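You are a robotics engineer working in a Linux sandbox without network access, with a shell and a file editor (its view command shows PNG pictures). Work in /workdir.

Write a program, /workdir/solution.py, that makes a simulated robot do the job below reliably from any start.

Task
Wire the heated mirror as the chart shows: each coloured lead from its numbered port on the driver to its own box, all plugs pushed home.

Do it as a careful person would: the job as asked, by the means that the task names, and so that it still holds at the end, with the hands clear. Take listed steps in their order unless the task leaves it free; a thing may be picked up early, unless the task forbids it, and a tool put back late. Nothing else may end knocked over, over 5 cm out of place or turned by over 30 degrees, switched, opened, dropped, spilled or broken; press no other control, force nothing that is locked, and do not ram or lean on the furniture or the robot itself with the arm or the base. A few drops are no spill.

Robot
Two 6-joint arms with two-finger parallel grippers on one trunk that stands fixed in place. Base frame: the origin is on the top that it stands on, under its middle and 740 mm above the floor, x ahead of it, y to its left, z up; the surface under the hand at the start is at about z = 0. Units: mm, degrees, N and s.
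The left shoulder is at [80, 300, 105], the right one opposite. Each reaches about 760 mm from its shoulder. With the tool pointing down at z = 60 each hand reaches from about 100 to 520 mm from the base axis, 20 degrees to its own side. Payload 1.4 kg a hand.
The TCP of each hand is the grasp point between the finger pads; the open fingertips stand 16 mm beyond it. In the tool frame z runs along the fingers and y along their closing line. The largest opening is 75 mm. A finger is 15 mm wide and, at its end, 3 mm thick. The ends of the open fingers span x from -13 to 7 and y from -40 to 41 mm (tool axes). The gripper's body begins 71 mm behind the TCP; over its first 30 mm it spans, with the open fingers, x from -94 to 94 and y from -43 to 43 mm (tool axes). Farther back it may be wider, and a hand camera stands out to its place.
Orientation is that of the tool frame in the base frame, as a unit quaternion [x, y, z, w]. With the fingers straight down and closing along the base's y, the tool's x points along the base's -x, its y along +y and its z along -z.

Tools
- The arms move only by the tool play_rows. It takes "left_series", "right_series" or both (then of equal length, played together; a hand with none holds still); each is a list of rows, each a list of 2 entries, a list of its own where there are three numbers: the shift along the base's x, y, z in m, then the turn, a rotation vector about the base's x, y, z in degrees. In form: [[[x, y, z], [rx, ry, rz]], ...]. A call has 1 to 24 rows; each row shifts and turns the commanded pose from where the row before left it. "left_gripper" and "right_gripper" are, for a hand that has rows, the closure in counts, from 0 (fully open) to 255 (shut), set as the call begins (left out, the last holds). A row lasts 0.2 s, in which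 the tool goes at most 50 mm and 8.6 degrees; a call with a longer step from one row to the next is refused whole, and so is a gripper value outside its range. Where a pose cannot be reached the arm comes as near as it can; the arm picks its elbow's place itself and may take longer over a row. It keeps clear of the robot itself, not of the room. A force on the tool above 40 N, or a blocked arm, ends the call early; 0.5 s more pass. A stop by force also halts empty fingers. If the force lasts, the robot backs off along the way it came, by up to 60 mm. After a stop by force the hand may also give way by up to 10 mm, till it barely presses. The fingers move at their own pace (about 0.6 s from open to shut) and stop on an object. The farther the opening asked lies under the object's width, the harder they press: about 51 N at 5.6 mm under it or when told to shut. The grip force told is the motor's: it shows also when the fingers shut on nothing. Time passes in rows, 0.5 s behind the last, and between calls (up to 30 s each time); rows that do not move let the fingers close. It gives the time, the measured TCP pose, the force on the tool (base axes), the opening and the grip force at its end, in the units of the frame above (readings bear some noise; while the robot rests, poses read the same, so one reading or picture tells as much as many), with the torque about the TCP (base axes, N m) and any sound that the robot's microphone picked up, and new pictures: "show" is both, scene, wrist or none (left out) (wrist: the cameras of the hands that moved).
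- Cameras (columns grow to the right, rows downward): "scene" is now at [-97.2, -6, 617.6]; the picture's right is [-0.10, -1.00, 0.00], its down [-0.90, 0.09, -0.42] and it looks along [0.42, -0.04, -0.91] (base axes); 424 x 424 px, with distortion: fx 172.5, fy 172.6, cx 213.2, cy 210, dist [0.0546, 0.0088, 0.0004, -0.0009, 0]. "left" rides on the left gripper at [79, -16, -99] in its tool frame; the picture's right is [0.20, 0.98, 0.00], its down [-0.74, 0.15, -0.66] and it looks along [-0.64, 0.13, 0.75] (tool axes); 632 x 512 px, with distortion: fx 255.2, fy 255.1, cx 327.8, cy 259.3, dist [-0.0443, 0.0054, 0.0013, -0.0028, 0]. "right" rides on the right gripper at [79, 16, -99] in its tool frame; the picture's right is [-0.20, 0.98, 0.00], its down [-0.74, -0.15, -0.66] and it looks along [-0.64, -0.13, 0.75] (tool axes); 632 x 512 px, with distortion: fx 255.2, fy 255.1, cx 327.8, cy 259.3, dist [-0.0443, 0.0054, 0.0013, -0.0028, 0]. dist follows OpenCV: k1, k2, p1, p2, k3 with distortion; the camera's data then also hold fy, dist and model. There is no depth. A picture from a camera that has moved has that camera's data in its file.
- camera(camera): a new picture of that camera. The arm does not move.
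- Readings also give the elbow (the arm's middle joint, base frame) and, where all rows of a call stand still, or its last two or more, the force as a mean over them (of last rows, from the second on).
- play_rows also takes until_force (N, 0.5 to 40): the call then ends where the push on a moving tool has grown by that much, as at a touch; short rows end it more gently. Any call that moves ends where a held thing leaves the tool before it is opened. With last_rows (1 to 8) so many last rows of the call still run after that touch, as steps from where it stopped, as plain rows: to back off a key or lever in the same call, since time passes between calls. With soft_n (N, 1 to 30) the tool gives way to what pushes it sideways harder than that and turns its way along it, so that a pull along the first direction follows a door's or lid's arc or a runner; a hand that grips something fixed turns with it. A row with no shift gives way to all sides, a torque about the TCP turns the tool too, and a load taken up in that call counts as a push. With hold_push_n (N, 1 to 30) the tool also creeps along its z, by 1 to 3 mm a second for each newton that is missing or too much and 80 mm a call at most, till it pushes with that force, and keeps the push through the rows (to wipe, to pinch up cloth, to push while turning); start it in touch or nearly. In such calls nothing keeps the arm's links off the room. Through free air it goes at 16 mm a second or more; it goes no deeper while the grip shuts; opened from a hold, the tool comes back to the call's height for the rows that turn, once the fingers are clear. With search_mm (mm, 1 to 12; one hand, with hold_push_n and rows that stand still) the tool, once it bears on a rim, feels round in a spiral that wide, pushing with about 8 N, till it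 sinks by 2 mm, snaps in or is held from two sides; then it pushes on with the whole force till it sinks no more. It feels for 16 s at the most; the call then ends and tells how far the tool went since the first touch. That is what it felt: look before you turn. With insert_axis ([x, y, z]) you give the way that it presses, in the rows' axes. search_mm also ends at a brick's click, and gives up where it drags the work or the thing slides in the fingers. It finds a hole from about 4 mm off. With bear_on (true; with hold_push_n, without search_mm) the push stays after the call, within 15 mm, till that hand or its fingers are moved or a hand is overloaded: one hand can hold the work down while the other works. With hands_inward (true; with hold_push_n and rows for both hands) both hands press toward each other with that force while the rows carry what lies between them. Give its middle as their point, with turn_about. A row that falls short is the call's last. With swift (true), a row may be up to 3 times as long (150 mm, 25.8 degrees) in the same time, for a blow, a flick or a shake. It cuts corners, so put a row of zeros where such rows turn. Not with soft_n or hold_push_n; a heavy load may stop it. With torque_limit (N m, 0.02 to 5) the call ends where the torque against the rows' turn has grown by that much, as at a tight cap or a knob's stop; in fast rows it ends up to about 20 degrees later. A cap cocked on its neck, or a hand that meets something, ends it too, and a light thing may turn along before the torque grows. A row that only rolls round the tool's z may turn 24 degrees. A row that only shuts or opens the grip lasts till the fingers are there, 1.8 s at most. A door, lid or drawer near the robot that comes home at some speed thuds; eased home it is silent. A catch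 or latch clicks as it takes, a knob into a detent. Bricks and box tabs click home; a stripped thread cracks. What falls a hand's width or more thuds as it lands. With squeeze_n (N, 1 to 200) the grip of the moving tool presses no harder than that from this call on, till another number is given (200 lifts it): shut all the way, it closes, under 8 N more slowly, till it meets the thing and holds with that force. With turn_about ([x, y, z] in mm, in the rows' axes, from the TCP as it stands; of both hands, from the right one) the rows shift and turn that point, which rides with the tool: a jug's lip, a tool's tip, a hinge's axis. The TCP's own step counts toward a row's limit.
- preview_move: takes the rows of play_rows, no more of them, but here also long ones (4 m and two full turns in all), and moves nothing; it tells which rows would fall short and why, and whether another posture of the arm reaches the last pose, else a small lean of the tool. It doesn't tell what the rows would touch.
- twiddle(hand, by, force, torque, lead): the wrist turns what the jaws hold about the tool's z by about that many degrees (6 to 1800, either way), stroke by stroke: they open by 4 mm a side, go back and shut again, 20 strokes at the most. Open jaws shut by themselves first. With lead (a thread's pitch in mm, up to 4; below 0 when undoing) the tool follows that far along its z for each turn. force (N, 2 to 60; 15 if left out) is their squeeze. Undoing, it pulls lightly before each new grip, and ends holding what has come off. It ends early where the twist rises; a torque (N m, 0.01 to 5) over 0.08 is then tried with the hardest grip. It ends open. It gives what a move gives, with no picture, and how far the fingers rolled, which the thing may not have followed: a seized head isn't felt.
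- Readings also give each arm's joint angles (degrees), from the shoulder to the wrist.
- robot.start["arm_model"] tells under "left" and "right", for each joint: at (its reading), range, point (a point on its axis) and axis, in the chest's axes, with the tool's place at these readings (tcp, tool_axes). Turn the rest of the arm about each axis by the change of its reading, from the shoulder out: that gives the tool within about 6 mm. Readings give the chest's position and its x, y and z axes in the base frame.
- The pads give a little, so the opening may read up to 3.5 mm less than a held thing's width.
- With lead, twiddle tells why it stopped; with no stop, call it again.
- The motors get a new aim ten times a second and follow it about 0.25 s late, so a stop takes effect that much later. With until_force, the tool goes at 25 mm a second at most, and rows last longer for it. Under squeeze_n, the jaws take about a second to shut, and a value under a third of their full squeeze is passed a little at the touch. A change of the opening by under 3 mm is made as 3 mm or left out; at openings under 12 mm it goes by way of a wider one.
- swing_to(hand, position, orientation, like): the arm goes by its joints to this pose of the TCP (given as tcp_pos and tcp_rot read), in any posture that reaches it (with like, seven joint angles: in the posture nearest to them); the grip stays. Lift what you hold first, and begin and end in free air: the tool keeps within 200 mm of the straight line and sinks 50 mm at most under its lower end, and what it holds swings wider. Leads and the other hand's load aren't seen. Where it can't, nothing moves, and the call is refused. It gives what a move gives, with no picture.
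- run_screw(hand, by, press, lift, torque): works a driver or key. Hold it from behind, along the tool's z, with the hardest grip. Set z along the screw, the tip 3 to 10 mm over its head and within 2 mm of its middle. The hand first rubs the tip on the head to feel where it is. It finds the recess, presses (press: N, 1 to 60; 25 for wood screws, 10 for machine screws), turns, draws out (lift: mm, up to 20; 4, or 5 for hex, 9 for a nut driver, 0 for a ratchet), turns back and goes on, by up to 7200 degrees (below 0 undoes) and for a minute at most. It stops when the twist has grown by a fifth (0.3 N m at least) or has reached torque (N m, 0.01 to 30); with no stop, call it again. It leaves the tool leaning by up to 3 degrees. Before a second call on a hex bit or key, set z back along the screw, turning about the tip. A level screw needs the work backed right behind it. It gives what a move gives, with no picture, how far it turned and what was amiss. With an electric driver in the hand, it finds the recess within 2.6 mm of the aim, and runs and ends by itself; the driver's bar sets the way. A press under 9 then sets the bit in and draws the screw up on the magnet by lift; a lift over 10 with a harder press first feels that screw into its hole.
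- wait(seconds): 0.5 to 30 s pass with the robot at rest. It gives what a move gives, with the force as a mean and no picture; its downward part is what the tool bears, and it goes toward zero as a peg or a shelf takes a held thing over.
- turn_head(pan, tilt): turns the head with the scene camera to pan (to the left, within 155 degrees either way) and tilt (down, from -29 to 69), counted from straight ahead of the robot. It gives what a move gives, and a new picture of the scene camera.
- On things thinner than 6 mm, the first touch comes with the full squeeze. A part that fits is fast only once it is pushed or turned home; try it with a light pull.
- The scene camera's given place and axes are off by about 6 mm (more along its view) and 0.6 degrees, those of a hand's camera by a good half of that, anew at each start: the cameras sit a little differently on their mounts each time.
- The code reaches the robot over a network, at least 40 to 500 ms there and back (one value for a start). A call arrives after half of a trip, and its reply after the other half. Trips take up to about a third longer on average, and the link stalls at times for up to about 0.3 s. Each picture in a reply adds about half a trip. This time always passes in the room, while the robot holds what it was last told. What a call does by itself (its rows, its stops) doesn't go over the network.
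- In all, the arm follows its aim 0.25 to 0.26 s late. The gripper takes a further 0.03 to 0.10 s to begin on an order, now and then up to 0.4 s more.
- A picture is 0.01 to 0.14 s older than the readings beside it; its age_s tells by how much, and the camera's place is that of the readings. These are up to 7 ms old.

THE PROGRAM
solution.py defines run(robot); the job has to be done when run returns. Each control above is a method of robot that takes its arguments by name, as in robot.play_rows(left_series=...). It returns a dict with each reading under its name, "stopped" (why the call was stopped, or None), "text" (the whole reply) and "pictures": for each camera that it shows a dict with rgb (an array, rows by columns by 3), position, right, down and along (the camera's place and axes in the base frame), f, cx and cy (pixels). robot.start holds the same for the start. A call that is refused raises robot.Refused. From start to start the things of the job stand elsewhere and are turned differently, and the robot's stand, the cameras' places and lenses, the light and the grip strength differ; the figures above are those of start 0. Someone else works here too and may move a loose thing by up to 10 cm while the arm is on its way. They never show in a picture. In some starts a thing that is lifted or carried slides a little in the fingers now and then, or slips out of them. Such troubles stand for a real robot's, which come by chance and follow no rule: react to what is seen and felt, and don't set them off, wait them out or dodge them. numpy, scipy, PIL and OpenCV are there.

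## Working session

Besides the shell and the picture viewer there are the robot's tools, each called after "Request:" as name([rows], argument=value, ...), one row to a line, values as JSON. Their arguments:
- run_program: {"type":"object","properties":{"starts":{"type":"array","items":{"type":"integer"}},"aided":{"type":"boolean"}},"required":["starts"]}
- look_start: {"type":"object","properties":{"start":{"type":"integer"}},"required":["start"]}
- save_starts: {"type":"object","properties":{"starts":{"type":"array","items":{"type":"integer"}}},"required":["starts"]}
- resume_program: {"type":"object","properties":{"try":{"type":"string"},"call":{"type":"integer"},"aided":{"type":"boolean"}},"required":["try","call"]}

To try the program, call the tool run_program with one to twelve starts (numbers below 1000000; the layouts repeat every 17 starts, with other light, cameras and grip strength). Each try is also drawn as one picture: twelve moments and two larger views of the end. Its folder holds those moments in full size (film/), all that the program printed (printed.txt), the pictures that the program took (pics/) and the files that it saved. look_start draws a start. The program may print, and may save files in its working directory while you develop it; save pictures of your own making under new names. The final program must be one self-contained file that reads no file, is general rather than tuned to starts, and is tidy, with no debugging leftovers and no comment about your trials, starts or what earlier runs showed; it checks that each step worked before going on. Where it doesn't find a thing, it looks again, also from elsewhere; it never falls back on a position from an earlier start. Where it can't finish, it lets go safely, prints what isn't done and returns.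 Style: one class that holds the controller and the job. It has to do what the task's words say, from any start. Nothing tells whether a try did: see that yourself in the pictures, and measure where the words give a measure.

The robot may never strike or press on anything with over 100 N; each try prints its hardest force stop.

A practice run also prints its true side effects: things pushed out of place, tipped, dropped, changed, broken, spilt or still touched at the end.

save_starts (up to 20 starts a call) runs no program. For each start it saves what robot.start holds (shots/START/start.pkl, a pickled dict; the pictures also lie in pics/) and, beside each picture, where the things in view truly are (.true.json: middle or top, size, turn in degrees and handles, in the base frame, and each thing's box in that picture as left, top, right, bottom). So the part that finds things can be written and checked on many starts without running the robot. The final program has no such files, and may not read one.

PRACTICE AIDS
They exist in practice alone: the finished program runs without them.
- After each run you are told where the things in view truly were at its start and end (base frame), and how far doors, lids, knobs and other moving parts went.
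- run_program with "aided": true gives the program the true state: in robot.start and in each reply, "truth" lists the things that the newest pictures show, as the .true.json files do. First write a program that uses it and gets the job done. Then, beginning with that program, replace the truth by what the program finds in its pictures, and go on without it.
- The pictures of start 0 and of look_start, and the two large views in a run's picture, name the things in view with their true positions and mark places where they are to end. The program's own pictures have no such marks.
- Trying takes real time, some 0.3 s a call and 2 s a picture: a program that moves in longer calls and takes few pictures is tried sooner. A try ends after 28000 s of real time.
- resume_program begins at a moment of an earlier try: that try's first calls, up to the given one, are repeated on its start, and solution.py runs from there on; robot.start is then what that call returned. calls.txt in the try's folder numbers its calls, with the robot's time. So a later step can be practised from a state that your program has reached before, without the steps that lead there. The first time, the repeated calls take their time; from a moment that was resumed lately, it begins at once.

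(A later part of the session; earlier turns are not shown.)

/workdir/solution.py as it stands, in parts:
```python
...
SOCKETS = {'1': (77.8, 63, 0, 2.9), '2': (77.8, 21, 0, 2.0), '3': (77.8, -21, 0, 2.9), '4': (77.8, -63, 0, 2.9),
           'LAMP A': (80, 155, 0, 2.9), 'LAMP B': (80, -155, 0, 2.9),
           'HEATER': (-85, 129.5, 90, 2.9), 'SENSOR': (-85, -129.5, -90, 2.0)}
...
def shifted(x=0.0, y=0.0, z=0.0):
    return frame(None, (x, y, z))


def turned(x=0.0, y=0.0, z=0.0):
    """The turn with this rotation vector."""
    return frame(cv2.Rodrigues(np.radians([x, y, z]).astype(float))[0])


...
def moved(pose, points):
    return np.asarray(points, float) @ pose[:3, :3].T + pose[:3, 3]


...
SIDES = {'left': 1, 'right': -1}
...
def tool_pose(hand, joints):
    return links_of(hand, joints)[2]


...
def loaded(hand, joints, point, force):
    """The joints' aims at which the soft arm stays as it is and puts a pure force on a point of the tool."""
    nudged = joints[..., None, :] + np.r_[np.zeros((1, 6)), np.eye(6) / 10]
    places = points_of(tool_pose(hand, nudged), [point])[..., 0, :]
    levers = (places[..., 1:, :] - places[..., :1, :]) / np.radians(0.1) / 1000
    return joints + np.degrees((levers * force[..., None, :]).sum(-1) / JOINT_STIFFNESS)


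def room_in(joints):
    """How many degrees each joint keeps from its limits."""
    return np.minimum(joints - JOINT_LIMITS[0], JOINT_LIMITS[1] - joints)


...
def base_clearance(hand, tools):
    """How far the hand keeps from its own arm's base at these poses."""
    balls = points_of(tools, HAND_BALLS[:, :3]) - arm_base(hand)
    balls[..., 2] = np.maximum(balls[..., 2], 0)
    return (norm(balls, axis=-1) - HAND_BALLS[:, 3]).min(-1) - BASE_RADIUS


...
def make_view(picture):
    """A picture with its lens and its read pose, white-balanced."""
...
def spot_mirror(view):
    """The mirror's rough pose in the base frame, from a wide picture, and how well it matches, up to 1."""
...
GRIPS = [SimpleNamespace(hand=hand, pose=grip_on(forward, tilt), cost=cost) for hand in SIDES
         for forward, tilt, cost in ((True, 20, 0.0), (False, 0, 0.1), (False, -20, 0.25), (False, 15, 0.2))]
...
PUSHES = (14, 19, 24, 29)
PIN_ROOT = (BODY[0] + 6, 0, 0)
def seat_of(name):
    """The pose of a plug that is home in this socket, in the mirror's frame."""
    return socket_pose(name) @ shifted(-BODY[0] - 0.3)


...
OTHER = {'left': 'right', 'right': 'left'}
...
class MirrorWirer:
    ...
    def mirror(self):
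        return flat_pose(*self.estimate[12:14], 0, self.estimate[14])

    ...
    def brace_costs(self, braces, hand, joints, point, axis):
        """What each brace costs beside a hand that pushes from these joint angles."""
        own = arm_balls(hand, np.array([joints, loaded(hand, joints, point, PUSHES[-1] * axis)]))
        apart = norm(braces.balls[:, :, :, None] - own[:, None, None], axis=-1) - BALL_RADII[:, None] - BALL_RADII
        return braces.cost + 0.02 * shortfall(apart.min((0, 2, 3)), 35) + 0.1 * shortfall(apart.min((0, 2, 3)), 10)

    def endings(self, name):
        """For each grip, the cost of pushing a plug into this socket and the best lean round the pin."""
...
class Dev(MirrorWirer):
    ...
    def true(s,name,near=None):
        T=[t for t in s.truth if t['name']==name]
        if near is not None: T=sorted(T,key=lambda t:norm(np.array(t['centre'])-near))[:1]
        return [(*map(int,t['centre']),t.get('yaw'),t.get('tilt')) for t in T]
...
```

```bash
cd /workdir && sed -n 1,380p part_b.py
```

```text
# ---------------------------------------------------------------- planning

def grip_on(forward, tilt):
    """The tool in the frame of a plug that it holds, with the pin pointing away from the camera or toward it."""
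    return (shifted(-4.5, 0, 2.2 - BODY[2]) @ turned(z=0 if forward else 180) @ turned(y=180 - tilt)
            @ shifted(*-FINGERTIP))


GRIPS = [SimpleNamespace(hand=hand, pose=grip_on(forward, tilt), cost=cost) for hand in SIDES
         for forward, tilt, cost in ((True, 20, 0.0), (False, 0, 0.1), (False, -20, 0.25), (False, 15, 0.2))]
# The corners of the slightly opened gripper, in the tool's frame.
GRIPPER_CORNERS = np.array([(x, side * y, z) for side in (1, -1) for back, front, y, z in (
    (-5, 3, 16, 16), (-17, 7, 19, 0), (-29, 8, 21, -13), (-40, 8, 28, -30), (-94, 94, 43, -71)) for x in (back, front)])
# Poses on the glass in which a plug may be laid, and the cells of the map of what lies there.
SPOTS = np.array([flat_pose(x, y, GLASS_Z + BODY[2], heading) for x in range(-110, 41, 15)
                  for y in range(-150, 151, 15) for heading in range(0, 360, 12)])
CELL = 3.0
CELLS = np.dstack(np.broadcast_arrays(*np.ogrid[-180:180:CELL, -240:240:CELL], GLASS_Z + 2))
# Where on the glass the free hand may hold the mirror down, and how it may stand there.
BRACE_POINTS = np.array([(x, y, GLASS_Z) for x in range(-110, 51, 40) for y in range(-160, 161, 40)])
BRACE_STANCES = np.array([turned(y=-lean) @ turned(z=roll) @ turned(y=180) @ shifted(*-FINGERTIP)
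                          for lean in (0, 15, 30) for roll in (0, -75, 75)])
PUSHES = (14, 19, 24, 29)
PIN_ROOT = (BODY[0] + 6, 0, 0)


def seat_of(name):
    """The pose of a plug that is home in this socket, in the mirror's frame."""
    return socket_pose(name) @ shifted(-BODY[0] - 0.3)


def box_distance(points):
    outside = np.maximum(np.maximum(BOXES[:, 0] - points[..., None, :], points[..., None, :] - BOXES[:, 1]), 0)
    return norm(outside, axis=-1).min((-2, -1))


def cell_distance(taken, points):
    """How near each set of points comes to the taken cells of the map."""
    distance = CELL * np.minimum(cv2.distanceTransform((~taken).astype(np.uint8), cv2.DIST_L2, 5), 100)
    index = np.clip(np.round((points - CELLS[0, 0])[..., :2] / CELL).astype(int), 0, np.array(taken.shape) - 1)
    return distance[index[..., 0], index[..., 1]].min(-1)


def shortfall(value, wanted):
    return np.maximum(wanted - value, 0)


def holding_force(push, touch=1.0):
    """The force with which the free hand keeps the mirror from sliding under a push: down and against it."""
    return (10 * touch + 0.65 * norm(push, axis=-1, keepdims=True)) * [0, 0, -1] - 0.5 * push


def rows_along(path):
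    return [[((b[:3, 3] - a[:3, 3]) / 1000).tolist(), turn_of(b @ inv(a)).tolist()] for a, b in zip(path, path[1:])]


# ---------------------------------------------------------------- the job

OPEN, SHUT = 160, 255
TRAVEL_Z = 115.0
CORD_LENGTH = 400.0
HELD_DOUBT = (3, 1, 3, 1, 5, 2)
REST = [[0, 0, 0], [0, 0, 0]]
OTHER = {'left': 'right', 'right': 'left'}


class Setback(Exception):
    """A step that did not work out."""


class MirrorWirer:
    def __init__(self, robot):
        self.robot = robot
        self.state = robot.start
        self.sounds = ''
        # Learnt as the job goes: how far each arm's six joints are off their readings; the mirror's x, y, heading.
        self.estimate = np.zeros(15)
        self.covariance = np.diag([2.0] * 12 + [15, 15, 3]) ** 2
        self.residual = {hand: np.eye(4) for hand in SIDES}
        self.tool_in_camera = {}
        self.held = None
        self.wiring = {}
        self.origins = {}
        self.last_seen = {}
        self.seated = {}
        self.failures = {}
        self.cords = {colour: np.zeros(CELLS.shape[:2], bool) for colour in COLOURS}

    # ---- readings and beliefs

    def call(self, name, **arguments):
        try:
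            reply = getattr(self.robot, name)(**arguments)
        except self.robot.Refused as refusal:
            raise Setback(f'{name} was refused: {refusal}') from None
        if 'time' in reply:
            self.state = reply
        self.sounds += str(reply.get('heard') or '')
        return reply

    @property
    def mirror(self):
        return flat_pose(*self.estimate[12:14], 0, self.estimate[14])

    def offsets(self, hand, estimate=None):
        return (self.estimate if estimate is None else estimate)[slice(0, 6) if hand == 'left' else slice(6, 12)]

    def read_pose(self, hand):
        return frame(Rotation.from_quat(self.state[hand + '_tcp_rot']).as_matrix(), self.state[hand + '_tcp_pos'])

    def read_joints(self, hand):
        return joints_for(hand, self.read_pose(hand))

    def gap(self, hand):
        return self.state[hand + '_finger_gap']

    def tool(self, hand):
        """Where the tool is believed to be."""
        return tool_pose(hand, self.read_joints(hand) + self.offsets(hand)) @ self.residual[hand]

    def joints(self, hand, poses):
        """The joint readings at which the tool is believed to be at these poses."""
        return joints_for(hand, poses @ inv(self.residual[hand])) - self.offsets(hand)

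    def on_glass(self, point, margin=0.0):
        return (np.abs(moved(inv(self.mirror), (*point[:2], 0))[:2]) < np.add(GLASS_HALF, margin)).all()

    # ---- moving

    def route(self, hand, goals, pace):
        """Readings that take the tool through these poses: straight where they lie near, else by the joints."""
        path = [self.read_pose(hand)]
        for goal in goals:
            start, end = joints_for(hand, path[-1]), self.joints(hand, goal)
            if room_in(end).min() < -5:
                raise Setback(f'the {hand} arm cannot reach its goal')
            trial = tool_pose(hand, np.linspace(start, end, 9))
            count = 1 + int(8 * max(max(norm(b[:3, 3] - a[:3, 3]) / pace, norm(turn_of(b @ inv(a))) / 7)
                                    for a, b in zip(trial, trial[1:])))
            poses = tool_pose(hand, np.linspace(start, end, count + 1))
            line = np.linspace(path[-1][:3, 3], poses[-1, :3, 3], count + 1)
            straight = slice(0 if norm((line[-1] - line[0])[:2]) < 80 else 2, 3)
            poses[:, straight, 3] = line[:, straight]
            path += list(poses[1:])
        return path

    def play(self, hand, rows, closure=None):
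        options = {} if closure is None else {hand + '_gripper': closure}
        for first in range(0, len(rows), 24):
            if self.call('play_rows', **{hand + '_series': rows[first:first + 24]}, **options)['stopped']:
                raise Setback(f'the {hand} hand was stopped: {self.state["stopped"]}')

    def go(self, hand, *goals, pace=30.0, closure=None):
        path = self.route(hand, goals, pace)
        self.play(hand, rows_along(path), closure)
        if norm((self.read_pose(hand) - path[-1])[:3, 3]) > 35:
            raise Setback(f'the {hand} hand did not arrive')

    def within_reach(self, paths):
        """Whether the robot can follow these paths, given by hand, without coming too near itself."""
        reply = self.call('preview_move', **{hand + '_series': rows_along(path) for hand, path in paths.items()})
        return 'fall short' not in reply['text']

    def eased(self, hand, pose, height=0.0):
        """The pose, at this height at least and leaning outward just as far as the arm needs to reach it."""
        heading = heading_of(pose[:3, 3] - arm_base(hand))
        poses = turned(z=heading) @ spun(1, -np.arange(0, 61, 3)) @ turned(z=-heading) @ pose
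        poses[:, :3, 3] = (*pose[:2, 3], max(pose[2, 3], height))
        return poses[np.argmax(np.minimum(room_in(self.joints(hand, poses))[:, :5].min(1), 3))]

    def arch(self, hand, goal, height=TRAVEL_Z):
        """Up, across and down again."""
        return self.eased(hand, self.tool(hand), height), self.eased(hand, goal, height), self.eased(hand, goal)

    def travel(self, hand, goal, **options):
        self.park(OTHER[hand])
        self.go(hand, *self.arch(hand, goal), **options)

    def park(self, hand):
        goal = flat_pose(*arm_base(hand)[:2], 150, 75 * SIDES[hand]) @ shifted(250) @ turned(y=170)
        if norm(self.tool(hand)[:3, 3] - goal[:3, 3]) > 40:
            self.go(hand, *self.arch(hand, goal, 130.0), pace=40.0)

    def work_fingers(self, hand, closure):
        self.play(hand, [REST] * 3, closure)

    # ---- looking

    def picture(self, camera):
        return make_view(self.call('camera', camera=camera)['pictures'][camera])

    def look(self, hand, spreads=(13,)):
        """A picture from the hand, with the camera's pose.

        The mirror is sought within each of the spreads in turn; where it is seen, the beliefs are corrected.
        """
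        view = self.picture(hand)
        view.blinds = gripper_solids(self.tool_in_camera[hand], self.gap(hand))
        guess = self.tool_in_camera[hand] @ inv(self.tool(hand)) @ self.mirror
        view.registered = False
        for spread in spreads:
            view.fit = fit_mirror(view, guess, spread)
            surprise = norm((inv(view.fit.pose) @ self.tool_in_camera[hand] - inv(self.mirror) @ self.tool(hand))[:3, 3])
            view.registered = view.fit.good > 50 and view.fit.share > (0.48 if surprise < 3 else 0.62)
            if view.fit.share > (0.6 if surprise < 3 else 0.68):
                break
        if view.registered:
            self.learn(hand, view.fit)
        view.camera = self.tool(hand) @ inv(self.tool_in_camera[hand])
        if view.registered:
            self.map_cords(view)
        return view

    def look_at_mirror(self, hand):
        """A picture that has to show the mirror. If that has been moved, the head seeks it anew."""
        view = self.look(hand, (13, 39))
        if not view.registered and self.spot_mirror_in(self.head_view(0, 58)):
            view = self.look(hand, (39,))
        if not view.registered:
            raise Setback('the mirror is not where it was')
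        return view

    def learn(self, hand, fit):
        """A Kalman step with the tool's pose as seen against the mirror."""
        seen, joints = inv(fit.pose) @ self.tool_in_camera[hand], self.read_joints(hand)

        def miss(estimate):
            mirror = flat_pose(*estimate[12:14], 0, estimate[14])
            expected = inv(mirror) @ tool_pose(hand, joints + self.offsets(hand, estimate))
            return np.r_[seen[:3, 3] - expected[:3, 3], turn_of(seen @ inv(expected))]

        error = miss(self.estimate)
        slopes = np.array([error - miss(self.estimate + step / 10) for step in np.eye(15)]).T * 10
        lever = np.block([[np.eye(3), np.cross(np.eye(3), seen[:3, 3]).T], [np.zeros((3, 3)), np.degrees(np.eye(3))]])
        sight_noise = 2 * lever @ fit.covariance @ lever.T
        noise = sight_noise + np.diag([1.5, 1.5, 1.5, 0.4, 0.4, 0.4]) ** 2
        if error @ inv(slopes @ self.covariance @ slopes.T + noise) @ error > 30:
            self.covariance[12:, 12:] += np.diag([30, 30, 8]) ** 2
        weight = inv(slopes @ self.covariance @ slopes.T + noise)
        gain = self.covariance @ slopes.T @ weight
        self.estimate = self.estimate + gain @ error
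        self.covariance += np.diag([0.02] * 12 + [0.2, 0.2, 0.05]) ** 2 - gain @ slopes @ self.covariance
        flaw = sight_noise @ weight @ error
        seen = frame((turned(*-flaw[3:]) @ seen)[:3, :3], seen[:3, 3] - flaw[:3])
        self.residual[hand] = inv(tool_pose(hand, joints + self.offsets(hand))) @ self.mirror @ seen

    def map_cords(self, view):
        """Notes which cells of the glass in view have a lead on them."""
        cells, pose = CELLS.reshape(-1, 3), inv(view.camera) @ self.mirror
        points, eye = moved(pose, cells), inv(pose)[:3, 3]
        pixels = project(view, points)
        seen = ((pixels > 2) & (pixels < np.array(view.rgb.shape[1::-1]) - 3)).all(1) & (points[:, 2] > 30)
        seen &= (norm(points, axis=1) < 2 * eye[2]) & ~hidden(view.blinds, points, np.zeros(3))
        for colour in COLOURS:
            if not (self.held and self.held.colour == colour):
                self.cords[colour].reshape(-1)[seen] = sample(colour_mask(view, colour), pixels)[seen] > 0.4

    def overlook(self, point):
        """Looks down on a point of the table, with the hand that is out already if that is near enough."""
        hand = min(SIDES, key=lambda hand: norm(point[:2] - arm_base(hand)[:2])
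                   + 0.3 * norm(point[:2] - self.tool(hand)[:2, 3]))
        way = point[:2] - arm_base(hand)[:2]
        above = flat_pose(*arm_base(hand)[:2], 140, heading_of(way)) @ shifted(np.clip(norm(way), 190, 440))
        self.travel(hand, above @ turned(y=180), closure=OPEN)
        return self.look_at_mirror(hand) if self.on_glass(point) else self.look(hand)

    def head_view(self, pan, tilt):
        return make_view(self.call('turn_head', pan=pan, tilt=tilt)['pictures']['scene'])

    def spot_mirror_in(self, scene):
        place, score = spot_mirror(scene)
        if score > 0.3:
            self.estimate[12:] = place
            self.covariance[12:, 12:] += np.diag([15, 15, 3]) ** 2
        return score > 0.3

    def scene_views(self):
        """Pictures from the head, turned another way each time, with the arms out of the way."""
        for hand in SIDES:
            self.park(hand)
        for pan, tilt in ((0, 58), (20, 50), (-15, 50), (35, 62), (0, 40), (-35, 62), (10, 66), (30, 40)):
            yield self.head_view(pan, tilt)

    def find_mirror(self):
        """Spots the mirror from the head, then measures it, and where each camera sits, from the hands."""
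        for scene in self.scene_views():
            if self.spot_mirror_in(scene) and all(self.calibrate(hand) for hand in SIDES):
                return scene
        raise Setback('the mirror was not found')

    def calibrate(self, hand):
        for x, y in ((-20, 50), (-50, 90), (10, 20)):
            point = moved(self.mirror, (x, SIDES[hand] * y, 130))
            self.travel(hand, flat_pose(*point, heading_of(point - arm_base(hand))) @ turned(y=180), closure=0)
            if hand not in self.tool_in_camera:
                view = self.picture(hand)
                fit = fit_fingers(view, inv(view.pose) @ self.read_pose(hand), self.gap(hand))
                if fit.share < 0.75:
                    continue
                self.tool_in_camera[hand] = fit.pose
            if self.look(hand, (39,)).registered:
                return True
        return False

    def find_wiring(self):
        """Reads the chart till two pictures agree."""
        readings = []
        for scene in self.scene_views():
            reading = read_chart(scene)
            if reading and reading in readings:
                self.wiring = reading
                return
            readings.append(reading)
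        raise Setback('the chart could not be read')

    # ---- finding plugs

    def grounds(self, view, pixel):
        """What may be under a plug at this pixel: a box, the glass, or a board or the wooden table."""
        high, low = (on_plane(view, view.camera, pixel, z + BODY[2])[0] for z in (BOX_TOP, GLASS_Z))
        boxes = [(BOX_TOP, 1.0)] if box_distance(moved(inv(self.mirror), [high])) < BODY[2] + 1 else []
        if self.on_glass(low, 6):
            return boxes + [(GLASS_Z, 0.5)]
        ring = sample(view.rgb, project(view, moved(inv(view.camera), low + 22 * np.roll(ROUND, -1, 1))), 1.0)
        return boxes + [(BOARD_Z * np.mean(ring[:, 0] < 1.3 * ring[:, 2]), 1.5)]

    def depth_in(self, view, colour, name):
        """How far short of home a plug of this colour sits in a socket; None if the picture shows none there."""
        seat = inv(view.camera) @ self.mirror @ seat_of(name)
        fits = [fit_plug(view, colour, seat @ shifted(x) @ turned(x=roll), (3, 1, 1.5, 12, 5, 3))
                for x, roll in product((0, -6), (0, 20, -20))]
        fit = max(fits, key=lambda fit: fit.good)
        if fit.share < 0.5 or plug_likeness(view, colour, fit.pose, 1)[0] < 0.3:
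            return None
        eye, nose = inv(seat)[:3, 3], moved(inv(seat) @ fit.pose, (BODY[0], 0, 0))
        nose += (eye - nose) * nose[2] / (nose[2] - eye[2])
        return BODY[0] - nose[0] if abs(nose[1]) < 3 else None

    def loose_in(self, view, colour):
        """The poses of the plugs of a colour in a picture that lie about or hang in a socket's mouth."""
        hanging, raised = [], []
        for name in self.wiring[colour]:
            depth = 0 if name in self.seated else self.depth_in(view, colour, name) if view.registered else None
            if depth is not None:
                raised.append(self.mirror @ seat_of(name) @ shifted(-depth))
                hanging += [] if name in self.seated else raised[-1:]
        lying = [plug.pose for plug in find_plugs(view, colour, self.grounds)]
        return hanging + [pose for pose in lying if not any(in_line(view, pose, other) for other in raised)]

    def seek(self, colour):
        """Finds a loose plug: where it is expected, else where the head sees one, else anywhere round the mirror."""
        def places():
            if colour in self.last_seen:
                yield self.last_seen[colour]
            yield from spot_plugs(next(self.scene_views()), colour)[:4]
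            for y, x in product((70, -70, 230, -230, 390, -390, 530, -530), (-90, 50)):
                yield moved(self.mirror, (x, y, 0))

        for place in places():
            found = [pose for pose in self.loose_in(self.overlook(place), colour) if norm(pose[:2, 3] - place[:2]) < 190]
            if found:
                return min(found, key=lambda pose: norm(pose[:2, 3] - self.mirror[:2, 3]))
        raise Setback(f'no loose {colour} plug was found')

    def follow(self, view, colour, expected, within):
        """A loose plug's pose from a close picture; None if it is no longer near where it is expected."""
        poses = self.loose_in(view, colour)
        ground = self.grounds(view, project(view, moved(inv(view.camera), expected[:3, 3])))[-1]
        tracked = fit_lying(view, colour, expected, *ground)
        if tracked.share > 0.55 and tracked.likeness > 0.1:
            poses += [] if any(in_line(view, tracked.pose, pose) for pose in poses) else [tracked.pose]
        near = [pose for pose in poses if norm(pose[:2, 3] - expected[:2, 3]) < within]
        return min(near, key=lambda pose: norm(pose[:2, 3] - expected[:2, 3]), default=None)

    def socket_with(self, plug, colour):
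        """The socket in which the pin of a plug at this pose sticks, if any."""
        for name in self.wiring[colour]:
            offset = (inv(self.mirror @ seat_of(name)) @ plug)[:3, 3]
```

```bash
cd /workdir && sed -n 380,740p part_b.py
```

```text
            offset = (inv(self.mirror @ seat_of(name)) @ plug)[:3, 3]
            if offset[0] > 0.5 - PIN_LENGTH[colour] and norm(offset[1:]) < 6 and offset[0] < 6:
                return name
        return None

    # ---- planning

    def grip_cost(self, grip, plugs, play):
        """What it costs to have the grip on plugs lying like this, if they may yet turn by play degrees."""
        tools = plugs @ grip.pose
        room, base = room_in(self.joints(grip.hand, tools)), base_clearance(grip.hand, tools)
        clear = box_distance(points_of(inv(self.mirror) @ tools, GRIPPER_CORNERS))
        cost = (0.03 * shortfall(room[..., 5], 8 + play) + 0.03 * shortfall(room[..., :5].min(-1), 8)
                + 0.1 * shortfall(clear, 6) + 0.03 * shortfall(base, 25) + grip.cost)
        return np.where((room.min(-1) > 2) & (clear > 0) & (base > -10), cost, np.inf)

    def braces(self, hand, name):
        """The poses in which a hand can hold the mirror against a push into this socket, and what they cost."""
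        points, seat = moved(self.mirror, BRACE_POINTS), self.mirror @ seat_of(name)
        poses = spun(2, heading_of((points - arm_base(hand)).T))
        poses[:, :3, 3] = points
        poses = (poses[:, None] @ BRACE_STANCES).reshape(-1, 4, 4)
        joints = self.joints(hand, poses)
        aims = loaded(hand, joints, FINGERTIP, holding_force(PUSHES[-1] * seat[:3, 0]))
        corners = points_of(inv(self.mirror) @ poses, GRIPPER_CORNERS)
        tips = points_of(inv(self.mirror) @ poses, [FINGERTIP])
        lever = (seat_of(name)[:3, 3] - 0.75 * tips[:, 0]) @ seat_of(name)[:3, 1]
        cost = (0.6 * (lever / 160) ** 2 + 1 + poses[:, 2, 2]
                + 0.05 * shortfall(cell_distance(np.any(list(self.cords.values()), axis=0), tips), 15))
        usable = ((room_in(joints).min(1) > 5) & (room_in(aims).min(1) > 2) & (box_distance(corners) > 6)
                  & (base_clearance(hand, tool_pose(hand, np.array([joints, aims]))).min(0) > 10))
        return SimpleNamespace(poses=poses[usable], cost=cost[usable],
                               balls=arm_balls(hand, np.array([joints, aims]))[:, usable])

    def brace_costs(self, braces, hand, joints, point, axis):
        """What each brace costs beside a hand that pushes from these joint angles."""
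        own = arm_balls(hand, np.array([joints, loaded(hand, joints, point, PUSHES[-1] * axis)]))
        apart = norm(braces.balls[:, :, :, None] - own[:, None, None], axis=-1) - BALL_RADII[:, None] - BALL_RADII
        return braces.cost + 0.02 * shortfall(apart.min((0, 2, 3)), 35) + 0.1 * shortfall(apart.min((0, 2, 3)), 10)

    def endings(self, name):
        """For each grip, the cost of pushing a plug into this socket and the best lean round the pin."""
        braces = {hand: self.braces(hand, name) for hand in SIDES}
        leans = (0, 10, -10, 20, -20)
        costs = np.full((len(GRIPS), len(leans)), np.inf)
        for (row, grip), (column, lean) in product(enumerate(GRIPS), enumerate(leans)):
            seat, point = self.mirror @ seat_of(name) @ turned(x=lean), moved(inv(grip.pose), PIN_ROOT)
            tools = np.array([seat @ grip.pose, seat @ shifted(-35) @ grip.pose])
            joints = self.joints(grip.hand, tools)
            aims = loaded(grip.hand, joints[0], point, PUSHES[-1] * seat[:3, 0])
            room = min(room_in(joints).min() - 4, room_in(aims).min())
            base = base_clearance(grip.hand, np.array([*tools, tool_pose(grip.hand, aims)])).min()
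            if room > 0 and base > -10:
                brace = self.brace_costs(braces[OTHER[grip.hand]], grip.hand, joints[0], point, seat[:3, 0])
                costs[row, column] = (brace.min(initial=np.inf) + 0.02 * abs(lean) + 0.03 * shortfall(room, 10)
                                      + 0.03 * shortfall(base, 25) + grip.cost + 0.5 * self.failures.get((name, row), 0))
        return costs.min(1), np.take(leans, costs.argmin(1))

    def spot_costs(self, colour):
        """How ill each spot suits a plug of this lead: too near boxes, cords, or the sockets that are in use."""
        body = points_of(SPOTS, [(x, 0, 0) for x in (-30, -15, 0, 12, 24)])
        others = np.any([self.cords[other] for other in COLOURS if other != colour], axis=0)
        lanes = np.concatenate([moved(seat_of(name), [(x, 0, -14) for x in range(-45, 15, 15)])
                                for name in self.seated] + [np.full((1, 3), 1000.0)])
        apart = norm(body[:, :, None] - lanes, axis=3).min((1, 2))
        clear = np.minimum(box_distance(body), GLASS_HALF[0] + 8 + body[..., 0].min(1))
        cost = (0.08 * shortfall(cell_distance(others, body), 24) + 0.04 * shortfall(apart, 55)
                + 0.01 * shortfall(cell_distance(self.cords[colour], body), 16) + 0.03 * shortfall(clear, 40))
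        return np.where((clear > 18) & (apart > 22), cost, np.inf)

    def plan(self, colour, plug, name):
        """For each grip, the best next move of a loose plug: into its socket, or to a spot for another grip."""
        spots, (endings, leans) = self.mirror @ SPOTS, self.endings(name)
        laying = np.array([self.grip_cost(grip, spots, 0) for grip in GRIPS]) + self.spot_costs(colour)
        taking = np.array([self.grip_cost(grip, spots, 25) for grip in GRIPS]) + 1
        to_go = endings
        for _ in range(3):
            onward = (taking + to_go[:, None]).min(0)
            to_go = np.minimum(to_go, (laying + onward).min(1) + 0.4)
        trail = moved(plug, (-160, 0, 0)) - points_of(spots, [(-30, 0, 0)])[:, 0]
        bend = np.abs(wrapped(heading_of(-trail.T) - heading_of(spots[:, :, 0].T)))
        laying += onward + 0.015 * shortfall(30, bend)
        laying[:, (norm(spots[:, :2, 3] - plug[:2, 3], axis=1) < 30) & (spots[:, :3, 0] @ plug[:3, 0] > 0.9)] = np.inf
        stuck, moves = self.socket_with(plug, colour), []
        for index, (grip, ending, lean, costs) in enumerate(zip(GRIPS, endings, leans, laying)):
            ends = bool(stuck) or ending <= costs.min()
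            cost = (0 if stuck else self.grip_cost(grip, plug, 0)) + (ending if ends else costs.min())
            moves.append(SimpleNamespace(index=index, hand=grip.hand, grip=turned(x=lean if stuck else 0) @ grip.pose,
                                         cost=cost, ends=ends, lean=lean, spot=SPOTS[costs.argmin()]))
        return moves

    # ---- handling plugs

    def take(self, colour, plug, move):
        """Picks up a plug that the hand hovers over. False if it is no longer there."""
        hand, on_glass = move.hand, self.on_glass(plug[:3, 3])
        spreads = (0, 13) if on_glass else ()
        self.go(hand, self.eased(hand, shifted(z=20) @ plug @ move.grip))
        plug = self.follow(self.look(hand, spreads), colour, plug, 12)
        if plug is None:
            return False
        for _ in range(3):
            self.go(hand, plug @ move.grip, pace=8.0)
            view = self.look(hand, spreads)
            fit = fit_plug(view, colour, inv(view.camera) @ plug, (3, 3, 0.1, 0.2, 0.2, 5))
            plug = unrolled(view.camera @ fit.pose) if fit.share > 0.6 else plug
            if (np.abs((inv(plug) @ self.tool(hand) - move.grip)[:3, 3]) < (1.8, 3.0, 1.8)).all():
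                break
        self.work_fingers(hand, SHUT)
        if not 10.5 < self.gap(hand) < 13.8:
            self.release(hand)
            raise Setback(f'the fingers did not close on the {colour} plug alone')
        lay = inv(self.tool(hand)) @ plug
        pitch = np.degrees(np.arctan2(-lay[2, 0], lay[0, 0]))
        taken = shifted(lay[0, 3], 0, lay[2, 3]) @ turned(y=pitch) @ turned(x=180 if lay[0, 0] > 0 else 0)
        self.held = SimpleNamespace(hand=hand, colour=colour, move=move, taken=taken, pose=taken, sightings=[],
                                    trust=0.6 if on_glass else 0.85, secure=True)
        return True

    def fit_held(self, view):
        """The held plug's pose against the one in which it was taken; None if the picture does not show it."""
        held, camera = self.held, self.tool_in_camera[self.held.hand]
        fits = [fit_plug(view, held.colour, camera @ held.pose, HELD_DOUBT)]
        if fits[0].share < 0.55:
            fits += [fit_plug(view, held.colour, camera @ held.taken @ shifted(x, 0, z) @ turned(y=pitch), HELD_DOUBT)
                     for x, z, pitch in product((-6, 0, 6), (-4, 0, 4), (-20, 0, 20))]
        fit = max(fits, key=lambda fit: fit.good)
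        return inv(camera @ held.taken) @ fit.pose if fit.share > 0.55 else None

    def watch(self, spreads=None):
        """Looks at the mirror and the held plug. Gives the plug's pose in the mirror's frame.

        A picture tells the plug's distance less well than its direction, so that change counts only in part.
        """
        held = self.held
        if self.gap(held.hand) < 10.5:
            raise Setback(f'the {held.colour} plug slipped out')
        slip = self.fit_held(self.look(held.hand, spreads) if spreads else self.look_at_mirror(held.hand))
        if slip is not None:
            sight = inv(self.tool_in_camera[held.hand] @ held.taken)[:3, 3] - slip[:3, 3]
            along = sight * (sight @ slip[:3, 3]) / (sight @ sight)
            held.sightings.append([*slip[:3, 3] - (1 - held.trust) * along, turn_of(slip)[1]])
            *shift, pitch = np.median(held.sightings[-3:], axis=0)
            held.pose = held.taken @ shifted(*shift) @ turned(y=pitch if abs(pitch) > 3.5 else 0)
            tips = moved(inv(held.pose), FINGERTIP)
            held.secure = -11 < tips[0] < -0.5 and tips[2] < 0 and abs(pitch) < 12
        return inv(self.mirror) @ self.held_plug()

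    def held_plug(self):
        return self.tool(self.held.hand) @ self.held.pose

    def holding(self, pose):
        """The tool's pose that puts the held plug at this pose in the mirror's frame."""
        return self.mirror @ pose @ inv(self.held.pose)

    def slide(self, distance, pace):
        """Moves the held plug along its pin."""
        self.go(self.held.hand, self.held_plug() @ shifted(distance) @ inv(self.held.pose), pace=pace)

    def release(self, hand):
        if self.held:
            self.last_seen[self.held.colour] = self.held_plug()[:3, 3]
        self.held = None
        self.work_fingers(hand, OPEN)
        self.go(hand, self.eased(hand, self.tool(hand) @ shifted(z=-55)), pace=20.0)

    def lay(self):
        """Lays the held plug on the glass, coming in along its pin so that the cord trails."""
        hand, spot = self.held.hand, self.held.move.spot
        self.travel(hand, self.holding(spot @ shifted(-20, 0, 50)), pace=22.0)
        self.watch()
        self.go(hand, self.holding(spot @ shifted(-12, 0, 10)), pace=15.0)
        self.watch((0, 13))
        self.go(hand, self.holding(spot @ shifted(z=0.3)), pace=5.0)
        self.release(hand)

    def put_down(self):
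        """Lets go of the held plug where it is if its pin sticks in a socket, else on the glass."""
        if self.gap(self.held.hand) < 10.5 or self.socket_with(self.held_plug(), self.held.colour):
            self.release(self.held.hand)
        else:
            if box_distance(moved(inv(self.mirror) @ self.held_plug(), [PIN_ROOT])) < 10:
                self.slide(-10, 6.0)
            self.lay()

    # ---- plugging in

    def line_up(self, seat, offset):
        """Brings the pin's tip up to the hole along its axis. The joints stick and slip, so it looks at each step."""
        hand, pin = self.held.hand, PIN_LENGTH[self.held.colour]
        away = 13.0
        for step in range(12):
            self.go(hand, self.holding(seat @ shifted(-pin - away, *offset)), pace=4.0)
            tip = moved(inv(seat) @ self.watch((0, 13)), (BODY[0] + pin, 0, 0)) - (BODY[0], *offset)
            miss = norm(tip[1:])
            if tip[0] > -4 and miss < 0.7 + 0.1 * step:
                return True
            away = max(2.0, 0.5 * -tip[0]) if miss < 2.5 or tip[0] < -6 else 7.0
        return False

    def push_paths(self, force, shares, touches, bracing):
        """The aims of both hands while one pushes along the pin and the other, from these joints, holds against it.

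        The aims lead the soft arms by just so much that the wrists stay as they are.
        """
        hand, point = self.held.hand, moved(self.held.pose, PIN_ROOT)
        pushes = np.outer(shares, force * (self.read_pose(hand) @ self.held.pose)[:3, 0])
        pushing = tool_pose(hand, loaded(hand, self.read_joints(hand), point, pushes))
        pushing[:, :3, 3] += 6 * pushes / force
        holding = loaded(OTHER[hand], bracing, FINGERTIP, holding_force(pushes, np.array(touches)[:, None]))
        return {hand: list(pushing), OTHER[hand]: list(tool_pose(OTHER[hand], holding))}

    def brace(self, name):
        """Sets the free hand's shut fingers on the glass where they can hold the mirror against the push."""
        hand, other = self.held.hand, OTHER[self.held.hand]
        braces = self.braces(other, name)
        costs = self.brace_costs(braces, hand, self.read_joints(hand), moved(self.held.pose, PIN_ROOT),
                                 self.held_plug()[:3, 0])
        for index in np.argsort(costs)[:30]:
            pose = inv(self.mirror) @ braces.poses[index]
            way = self.arch(other, self.mirror @ shifted(z=25) @ pose, 130.0)
            path = self.route(other, (*way, self.mirror @ pose), 40.0)
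            path = [path[i] for i in np.linspace(0, len(path) - 1, 16).astype(int)]
            loads = self.push_paths(PUSHES[-1] + 1, (0.25, 0.5, 0.75, 1), (1, 1, 1, 1), joints_for(other, path[-1]))
            if self.within_reach({hand: [self.read_pose(hand)] * len(path) + loads[hand], other: path + loads[other]}):
                self.go(other, *way, closure=SHUT)
                self.look(other)
                self.go(other, self.mirror @ shifted(z=-3) @ pose, pace=7.0)
                return
        raise Setback('the free hand cannot hold the mirror')

    def push(self, force):
        """One firm push along the pin, let up again at once."""
        shares = np.interp(range(25), (2, 11, 13, 22), (0, 1, 1, 0))
        touches = np.interp(range(25), (0, 2, 22, 24), (0, 1, 1, 0))
        paths = self.push_paths(force, shares, touches, self.read_joints(OTHER[self.held.hand]))
        if not self.within_reach(paths):
            raise Setback('the arms have no room to push')
        self.call('play_rows', **{hand + '_series': rows_along(path) for hand, path in paths.items()})

    def drive_home(self, seat):
        """Pushes ever harder till the plug snaps home. Gives up if the pin has missed the hole."""
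        for force in PUSHES:
            if 'snap' not in self.sounds:
                self.push(force)
            if 'snap' in self.sounds:
                return True
            short = -(inv(seat) @ self.watch((13, 39)))[0, 3]
            if short > PIN_LENGTH[self.held.colour] - 2.5 or not self.held.secure:
                return False
        return short < 2.0

    def insert(self, name):
        """Takes the held plug to its socket and pushes it home. If that fails, it is still held."""
        held, braced = self.held, False
        seat = seat_of(name) @ turned(x=held.move.lean)
        stuck = self.socket_with(self.held_plug(), held.colour)
        if not stuck:
            before = seat @ shifted(-PIN_LENGTH[held.colour] - 22)
            self.travel(held.hand, self.holding(shifted(z=40) @ before), pace=22.0)
            self.watch()
            if not held.secure:
                return False
            self.go(held.hand, self.holding(before), pace=15.0)
            self.watch((0, 13))
        for offset in ((0, 0), (0, -1.8), (0, 1.8)):
            if not stuck and not (self.line_up(seat, offset) and held.secure):
                break
            self.sounds = ''
            self.slide(2 if stuck else 8, 2.0)
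            if not braced:
                self.brace(name)
                braced = True
            if self.drive_home(seat):
                return True
            self.slide(-16, 4.0)
            stuck = self.socket_with(self.mirror @ self.watch((0, 13)), held.colour)
            if stuck:
                break
        return False

    # ---- the job itself

    def advance(self, colour, name):
        """Moves a loose plug of a lead a step on: into its socket, or to where a better grip can take it."""
        plug = self.seek(colour)
        self.origins.setdefault(colour, plug[:3, 3])
        self.last_seen[colour] = plug[:3, 3]
        name = self.socket_with(plug, colour) or name
        move = min(self.plan(colour, plug, name), key=lambda move: move.cost)
        for _ in range(3):
            if np.isinf(move.cost):
                raise Setback(f'no hand can take the {colour} plug where it lies')
            self.travel(move.hand, shifted(z=60) @ plug @ move.grip, closure=OPEN)
            view = self.look_at_mirror(move.hand) if self.on_glass(plug[:3, 3]) else self.look(move.hand, ())
            expected, plug = plug, self.follow(view, colour, plug, 40)
            if plug is None:
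                return
            moves = self.plan(colour, plug, name)
            move, best = moves[move.index], min(moves, key=lambda move: move.cost)
            if move.cost < best.cost + 0.5 and expected[:3, 0] @ plug[:3, 0] > 0.8:
                break
            move = best
        else:
            return
        if not self.take(colour, plug, move):
            return
        if move.ends and self.insert(name):
            self.seated[name] = colour
            self.release(move.hand)
            self.expect_other_end(colour, name)
        else:
            self.failures[name, move.index] = self.failures.get((name, move.index), 0) + move.ends
            self.put_down()

    def expect_other_end(self, colour, name):
        """The lead's other plug has stayed where the lead lay, or has been drawn along as far as the cord needs."""
        tail = moved(self.mirror @ seat_of(name), (-50, 0, 0))
        way = self.origins[colour] - tail
        self.last_seen[colour] = tail + way * min(1.0, (CORD_LENGTH - 20) / norm(way))

    def recover(self):
        """Puts down what is held and takes both hands away, as far as each of these steps is possible."""
        for step in (lambda: self.held and self.put_down(), lambda: self.held and self.release(self.held.hand),
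                     lambda: self.park('left'), lambda: self.park('right')):
            try:
                step()
            except Setback as setback:
                print(f'Setback: {setback}')

    def wire(self, colour):
        setbacks = 0
        for _ in range(20):
            names = [name for name in self.wiring[colour] if name not in self.seated]
            if not names or setbacks > 5:
                return
            try:
                self.advance(colour, names[0])
            except Setback as setback:
                print(f'Setback: {setback}')
                setbacks += 1
                self.recover()

    def run(self):
        self.find_wiring()
        scene = self.find_mirror()
        self.last_seen = {colour: place for colour in COLOURS for place in spot_plugs(scene, colour)[:1]}
        self.order = sorted(COLOURS, key=lambda colour: norm(self.last_seen.get(colour, (0, 2000))[:2] - self.mirror[:2, 3]))
        self.finish()

    def finish(self):
        for colour in self.order:
            self.wire(colour)
        for hand in SIDES:
            self.park(hand)
        print('Home:', self.seated)
```

```bash
cd /workdir && cat > t26.py <<'EOF'
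# offline check of the planner over all layouts
import json,glob,time,sys,pickle
exec(open('solution.py').read())
class R:
    start={}
    class Refused(Exception):pass
POSES={}
for st in range(17):
    T=[t for f in glob.glob(f'shots/{st}/pics/*.true.json') for t in (lambda j:j if isinstance(j,list) else j.get('things',[]))(json.load(open(f)))]
    M=[t for t in T if t['name']=='heated mirror']
    if M: POSES[st]=[*M[0]['centre'][:2],M[0]['yaw']+90]
    else:
        S=pickle.load(open(f'shots/{st}/start.pkl','rb'));POSES[st]=list(spot_mirror(make_view(S['pictures']['scene']))[0])
pickle.dump(POSES,open('mirrors.pkl','wb'))
for st in range(17):
    s=MirrorWirer(R);s.estimate[12:]=POSES[st];out=[];t0=time.time()
    for name in SOCKETS:
        c,l=s.endings(name);i=c.argmin();out.append('%s%d/%+d %.1f'%(GRIPS[i].hand[0],i%4,l[i],c[i]))
    print(st,s.estimate[12:],' | '.join(out),'%.1fs'%(time.time()-t0))
EOF
python3 t26.py
```

```text
0 [288. -26. -11.] l0/+0 0.4 | l0/+0 0.3 | r0/+0 0.5 | r0/+0 0.4 | l0/+0 0.4 | r0/+0 0.3 | l3/+0 0.3 | l0/+20 2.8 1.1s
1 [ 294. -132.    1.] r0/+0 0.6 | r0/+0 0.3 | r0/+0 0.3 | r0/+0 0.4 | l0/+0 0.7 | r0/+0 0.4 | l3/+0 0.3 | r3/-20 0.6 0.6s
2 [300.  15.  -6.] l0/+0 0.3 | l0/+0 0.3 | l0/+0 0.3 | r0/+0 0.4 | l0/+0 0.4 | r0/+0 0.3 | l1/-10 0.5 | r3/-20 1.4 0.8s
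3 [ 305. -188.   11.] r0/+10 0.7 | r0/+0 0.4 | r0/+0 0.3 | r0/+0 0.3 | r0/+0 1.0 | r0/+0 0.5 | l3/+0 0.5 | r0/+0 0.1 0.6s
4 [330. 175.   3.] l0/+0 0.3 | l0/+0 0.3 | l0/+0 0.3 | l0/-10 0.6 | l0/+0 0.4 | r0/+0 0.7 | l3/+0 0.2 | r3/+0 0.4 0.5s
5 [ 300. -220.  -11.] r0/+10 0.5 | r0/+0 0.3 | r0/+0 0.3 | r0/+0 0.3 | l0/+0 0.8 | r0/+0 0.3 | l3/-10 0.5 | r3/-20 0.9 0.5s
6 [250. -20.  -9.] l0/+0 0.4 | l0/+0 0.4 | r0/+0 0.6 | r0/+0 0.4 | l0/+0 0.4 | r0/+0 0.4 | l1/-20 1.4 | l0/+20 3.1 1.0s
7 [ 318. -148.  -12.] l0/+0 0.7 | r0/+0 0.3 | r0/+0 0.3 | r0/+0 0.3 | l0/+0 0.4 | r0/+0 0.3 | l3/+0 0.3 | r1/-10 1.7 0.5s
8 [ 321. -173.    4.] r0/+0 0.5 | r0/+0 0.2 | r0/+0 0.3 | r0/+0 0.4 | l0/+0 0.9 | r0/+0 0.4 | l3/-10 0.5 | r1/+0 0.1 0.5s
9 [303. 167.   3.] l0/+0 0.3 | l0/+0 0.3 | l0/+0 0.3 | l0/+0 0.6 | l0/+0 0.4 | r0/+0 0.7 | l3/+20 0.6 | r3/+0 0.4 0.5s
10 [233.  -2.   5.] l0/+0 0.3 | l0/+0 0.6 | r0/+0 0.4 | r0/+0 0.3 | l0/+0 0.4 | r0/+0 0.4 | r0/-20 2.8 | l0/-20 2.3 0.9s
11 [ 319. -152.    4.] r0/+0 0.5 | r0/+0 0.2 | r0/+0 0.3 | r0/+0 0.4 | l0/-20 0.9 | r0/+0 0.4 | l3/+0 0.4 | r3/+0 0.2 0.6s
12 [290.   9.   7.] l0/+0 0.4 | l0/+0 0.5 | r0/+0 0.3 | r0/+0 0.4 | l0/+0 0.3 | r0/+0 0.4 | r0/-20 3.3 | r1/+10 0.6 0.8s
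13 [279.  69.  -3.] l0/+0 0.4 | l0/+0 0.3 | l0/+0 0.3 | r0/+0 0.6 | l0/+0 0.4 | r0/+0 0.4 | l1/+0 1.3 | r3/-20 0.8 0.8s
14 [ 317. -199.    3.] r0/+0 0.5 | r0/+0 0.2 | r0/+0 0.3 | r0/+0 0.3 | l0/+0 1.0 | r0/+0 0.4 | l3/-10 0.5 | r0/+0 0.1 0.5s
15 [281.  29.   1.] l0/+0 0.4 | l0/+0 0.4 | r0/+0 0.6 | r0/+0 0.4 | l0/+0 0.4 | r0/+0 0.4 | r0/+20 2.2 | r1/+20 1.1 0.8s
16 [280. 130.   3.] l0/+0 0.3 | l0/+0 0.3 | l0/+0 0.3 | l0/+0 0.5 | l0/+0 0.4 | r0/+0 0.5 | r0/-20 3.2 | r3/+0 0.3 0.5s
```

```bash
cd /workdir && cat > t27.py <<'EOF'
import json,glob,time,sys,pickle
exec(open('solution.py').read())
class R:
    start={}
    class Refused(Exception):pass
P=pickle.load(open('mirrors.pkl','rb'))
for st,name in ((0,'SENSOR'),(6,'SENSOR'),(10,'SENSOR'),(10,'HEATER'),(12,'HEATER'),(16,'HEATER'),(15,'HEATER')):
    s=MirrorWirer(R);s.estimate[12:]=P[st];print(st,name,s.estimate[12:],(s.mirror@seat_of(name))[:2,3])
    braces={h:s.braces(h,name) for h in SIDES}
    for row,grip in enumerate(GRIPS):
      for lean in (0,20,-20):
        seat, point = s.mirror @ seat_of(name) @ turned(x=lean), moved(inv(grip.pose), PIN_ROOT)
        tools = np.array([seat @ grip.pose, seat @ shifted(-35) @ grip.pose])
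        joints = s.joints(grip.hand, tools)
        aims = loaded(grip.hand, joints[0], point, PUSHES[-1] * seat[:3, 0])
        room = min(room_in(joints).min() - 4, room_in(aims).min())
        base = base_clearance(grip.hand, np.array([*tools, tool_pose(grip.hand, aims)]))
        b=s.brace_costs(braces[OTHER[grip.hand]], grip.hand, joints[0], point, seat[:3, 0])
        if room>-8 and base.min()>-40: print('   ',grip.hand[0],row%4,lean,'q',joints[0].round(),'aim',aims.round(),'room %.0f'%room,'base',base.round(),'brace %.1f'%b.min(initial=99))
EOF
python3 t27.py
```

```text
0 SENSOR [288. -26. -11.] [ 182.6 -122.9]
    l 0 0 q [-72.  29.  87.  47.  -9. -27.] aim [-77.  27.  80.  15. -22. -27.] room 37 base [240. 211. 378.] brace 4.3
    l 0 20 q [-80.  22. 100.  32.  10. -27.] aim [-85.  20.  93.  -0.  -2. -27.] room 45 base [229. 199. 373.] brace 2.4
    l 0 -20 q [-65.  41.  69.  64. -27. -31.] aim [-70.  39.  64.  35. -41. -31.] room 20 base [253. 226. 370.] brace 3.5
    r 1 20 q [ 73.  -2. 128.  52. -20.   6.] aim [ 71.  -1. 136.  87. -23.   6.] room 1 base [ 39.  74. -27.] brace 0.1
    r 1 -20 q [ 48.  10. 115.  65.  17.  33.] aim [ 46.  11. 122.  95.   3.  33.] room -7 base [ 74. 101. -27.] brace 0.1
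    r 3 -20 q [ 42.  -2. 127.  55.  25.  34.] aim [ 40.  -1. 133.  83.  10.  34.] room 5 base [ 45.  72. -25.] brace 0.0
6 SENSOR [250. -20.  -9.] [ 148.  -120.5]
    l 0 0 q [-77.  26.  91.  44.  -7. -21.] aim [-80.  24.  84.  11. -17. -21.] room 40 base [226. 194. 372.] brace 4.5
    l 0 20 q [-85.  21. 101.  33.  13. -20.] aim [-89.  20.  94.  -1.   4. -20.] room 41 base [218. 186. 368.] brace 2.7
    l 0 -20 q [-69.  35.  78.  57. -27. -24.] aim [-73.  34.  73.  27. -37. -24.] room 27 base [236. 206. 361.] brace 3.6
    r 1 -20 q [ 54.   5. 120.  63.  18.  28.] aim [ 53.   7. 127.  94.   6.  28.] room -6 base [ 53.  83. -33.] brace 0.1
    r 3 -20 q [ 48.  -7. 132.  53.  25.  29.] aim [ 47.  -6. 138.  83.  12.  29.] room 5 base [ 23.  53. -36.] brace 0.0
10 SENSOR [233.  -2.   5.] [ 158.4 -124.2]
    l 0 0 q [-76.  27.  90.  43.  -3.  -8.] aim [-78.  25.  83.   8.  -7.  -8.] room 41 base [232. 197. 385.] brace 5.0
    l 0 20 q [-85.  26.  94.  39.  19.  -7.] aim [-87.  24.  86.   4.  16.  -7.] room 41 base [231. 196. 377.] brace 4.1
    l 0 -20 q [-68.  32.  85.  49. -24. -10.] aim [-70.  30.  78.  15. -29. -10.] room 35 base [235. 201. 370.] brace 1.9
    r 1 20 q [ 81.  -9. 134.  50. -19.  15.] aim [ 79.  -7. 142.  84. -26.  15.] room 4 base [ 20.  51. -15.] brace 0.2
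    r 1 -20 q [ 56.   8. 117.  67.  15.  41.] aim [ 53.  10. 123.  94.  -1.  41.] room -6 base [ 73.  94. -33.] brace 0.2
    r 2 20 q [ 82.  13. 118.  66. -23.   6.] aim [ 80.  14. 126.  96. -25.   6.] room -8 base [ 59.  92. -12.] brace 0.2
10 HEATER [233.  -2.   5.] [138.3 105.4]
    l 1 20 q [-59.   7. 118.  64. -18. -28.] aim [-57.   9. 125.  95.  -6. -28.] room -7 base [ 62.  93. -26.] brace 0.1
    l 3 20 q [-53.  -5. 130.  53. -25. -28.] aim [-52.  -4. 137.  83. -12. -28.] room 5 base [ 32.  63. -30.] brace 0.1
    l 3 -20 q [-85. -18. 140.  42.  19.  -5.] aim [-84. -16. 148.  77.  22.  -5.] room 11 base [ 16.  51. -35.] brace 0.1
    r 0 0 q [78. 22. 97. 42.  6. 16.] aim [81. 21. 89.  7. 13. 16.] room 42 base [208. 175. 359.] brace 4.5
    r 0 20 q [70. 30. 87. 52. 26. 19.] aim [72. 28. 81. 20. 35. 19.] room 32 base [216. 184. 347.] brace 3.9
    r 0 -20 q [ 87.  19. 104.  34. -16.  15.] aim [90. 17. 96. -1. -9. 15.] room 39 base [203. 169. 356.] brace 2.4
12 HEATER [290.   9.   7.] [191.6 113. ]
    l 1 0 q [-60.   3. 120.  57.  -0. -23.] aim [-57.   5. 128.  90.  10. -23.] room -2 base [ 67.  97. -36.] brace 0.1
    l 1 20 q [-49.  13. 111.  67. -16. -36.] aim [-46.  15. 118.  96.  -1. -36.] room -8 base [ 91. 117. -12.] brace 0.1
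    l 1 -20 q [-72.  -1. 127.  50.  20. -11.] aim [-70.   1. 135.  84.  25. -11.] room 4 base [ 49.  82. -13.] brace 0.1
    l 3 20 q [-43.   2. 123.  56. -25. -38.] aim [-40.   3. 129.  83.  -9. -38.] room 5 base [ 63.  88. -18.] brace 0.0
    l 3 -20 q [-70. -17. 140.  37.  15. -18.] aim [-68. -15. 148.  71.  24. -18.] room 17 base [ 30.  62. -32.] brace 0.1
    r 0 0 q [71. 27. 89. 46.  9. 25.] aim [75. 26. 83. 13. 20. 25.] room 38 base [231. 201. 374.] brace 4.5
    r 0 20 q [64. 38. 74. 61. 27. 28.] aim [68. 36. 69. 32. 40. 28.] room 23 base [244. 215. 364.] brace 3.4
    r 0 -20 q [ 79.  21. 101.  32. -12.  24.] aim [83. 20. 94. -1. -1. 24.] room 47 base [222. 191. 368.] brace 2.9
16 HEATER [280. 130.   3.] [189.1 240.6]
    l 1 20 q [-28.  -3. 129.  71. -10. -60.] aim [-25.  -2. 133.  89.  12. -60.] room -1 base [28. 53. -4.] brace 0.0
    l 2 0 q [-51.  -2. 133.  66.  12. -34.] aim [-48.  -1. 139.  92.  24. -34.] room -4 base [ 29.  48. -19.] brace 0.1
    l 2 20 q [-41.   9. 124.  75.   1. -49.] aim [-38.  11. 129.  96.  18. -49.] room -8 base [26. 49.  5.] brace 0.1
    l 3 0 q [-24. -31. 144.  60. -13. -62.] aim [-21. -30. 148.  77.  10. -62.] room 11 base [  6.  19. -36.] brace 0.0
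    l 3 20 q [-16.  -8. 133.  70. -21. -71.] aim [-13.  -8. 136.  81.   4. -71.] room 7 base [ 31.  47. -11.] brace 0.0
    r 0 -20 q [ 82.  54.  47.  55. -15.  17.] aim [86. 52. 42. 21. -7. 17.] room 7 base [346. 312. 479.] brace 2.7
15 HEATER [281.  29.   1.] [194.  142.7]
    l 1 0 q [-57.  -3. 126.  57.  -0. -32.] aim [-54.  -1. 133.  88.  14. -32.] room 0 base [ 52.  75. -29.] brace 0.1
    l 1 20 q [-46.  10. 115.  69. -15. -45.] aim [-43.  11. 121.  94.   4. -45.] room -6 base [ 84. 103. -19.] brace 0.1
    l 1 -20 q [-70. -10. 135.  48.  19. -20.] aim [-67.  -8. 142.  81.  28. -20.] room 7 base [ 25.  53. -15.] brace 0.1
    l 2 -20 q [-72.  12. 119.  64.  24. -10.] aim [-69.  13. 127.  94.  28. -10.] room -6 base [59. 91.  0.] brace 0.2
    l 3 20 q [-38.   1. 124.  61. -24. -49.] aim [-35.   2. 129.  83.  -4. -49.] room 5 base [ 61.  78. -29.] brace 0.0
    r 0 0 q [72. 33. 80. 48.  6. 18.] aim [75. 32. 73. 13. 14. 18.] room 36 base [258. 225. 403.] brace 5.1
    r 0 20 q [65. 42. 67. 60. 26. 20.] aim [68. 40. 62. 29. 35. 20.] room 24 base [267. 235. 391.] brace 1.8
    r 0 -20 q [ 80.  29.  90.  37. -15.  18.] aim [83. 27. 83.  3. -7. 18.] room 46 base [252. 218. 400.] brace 3.8
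```

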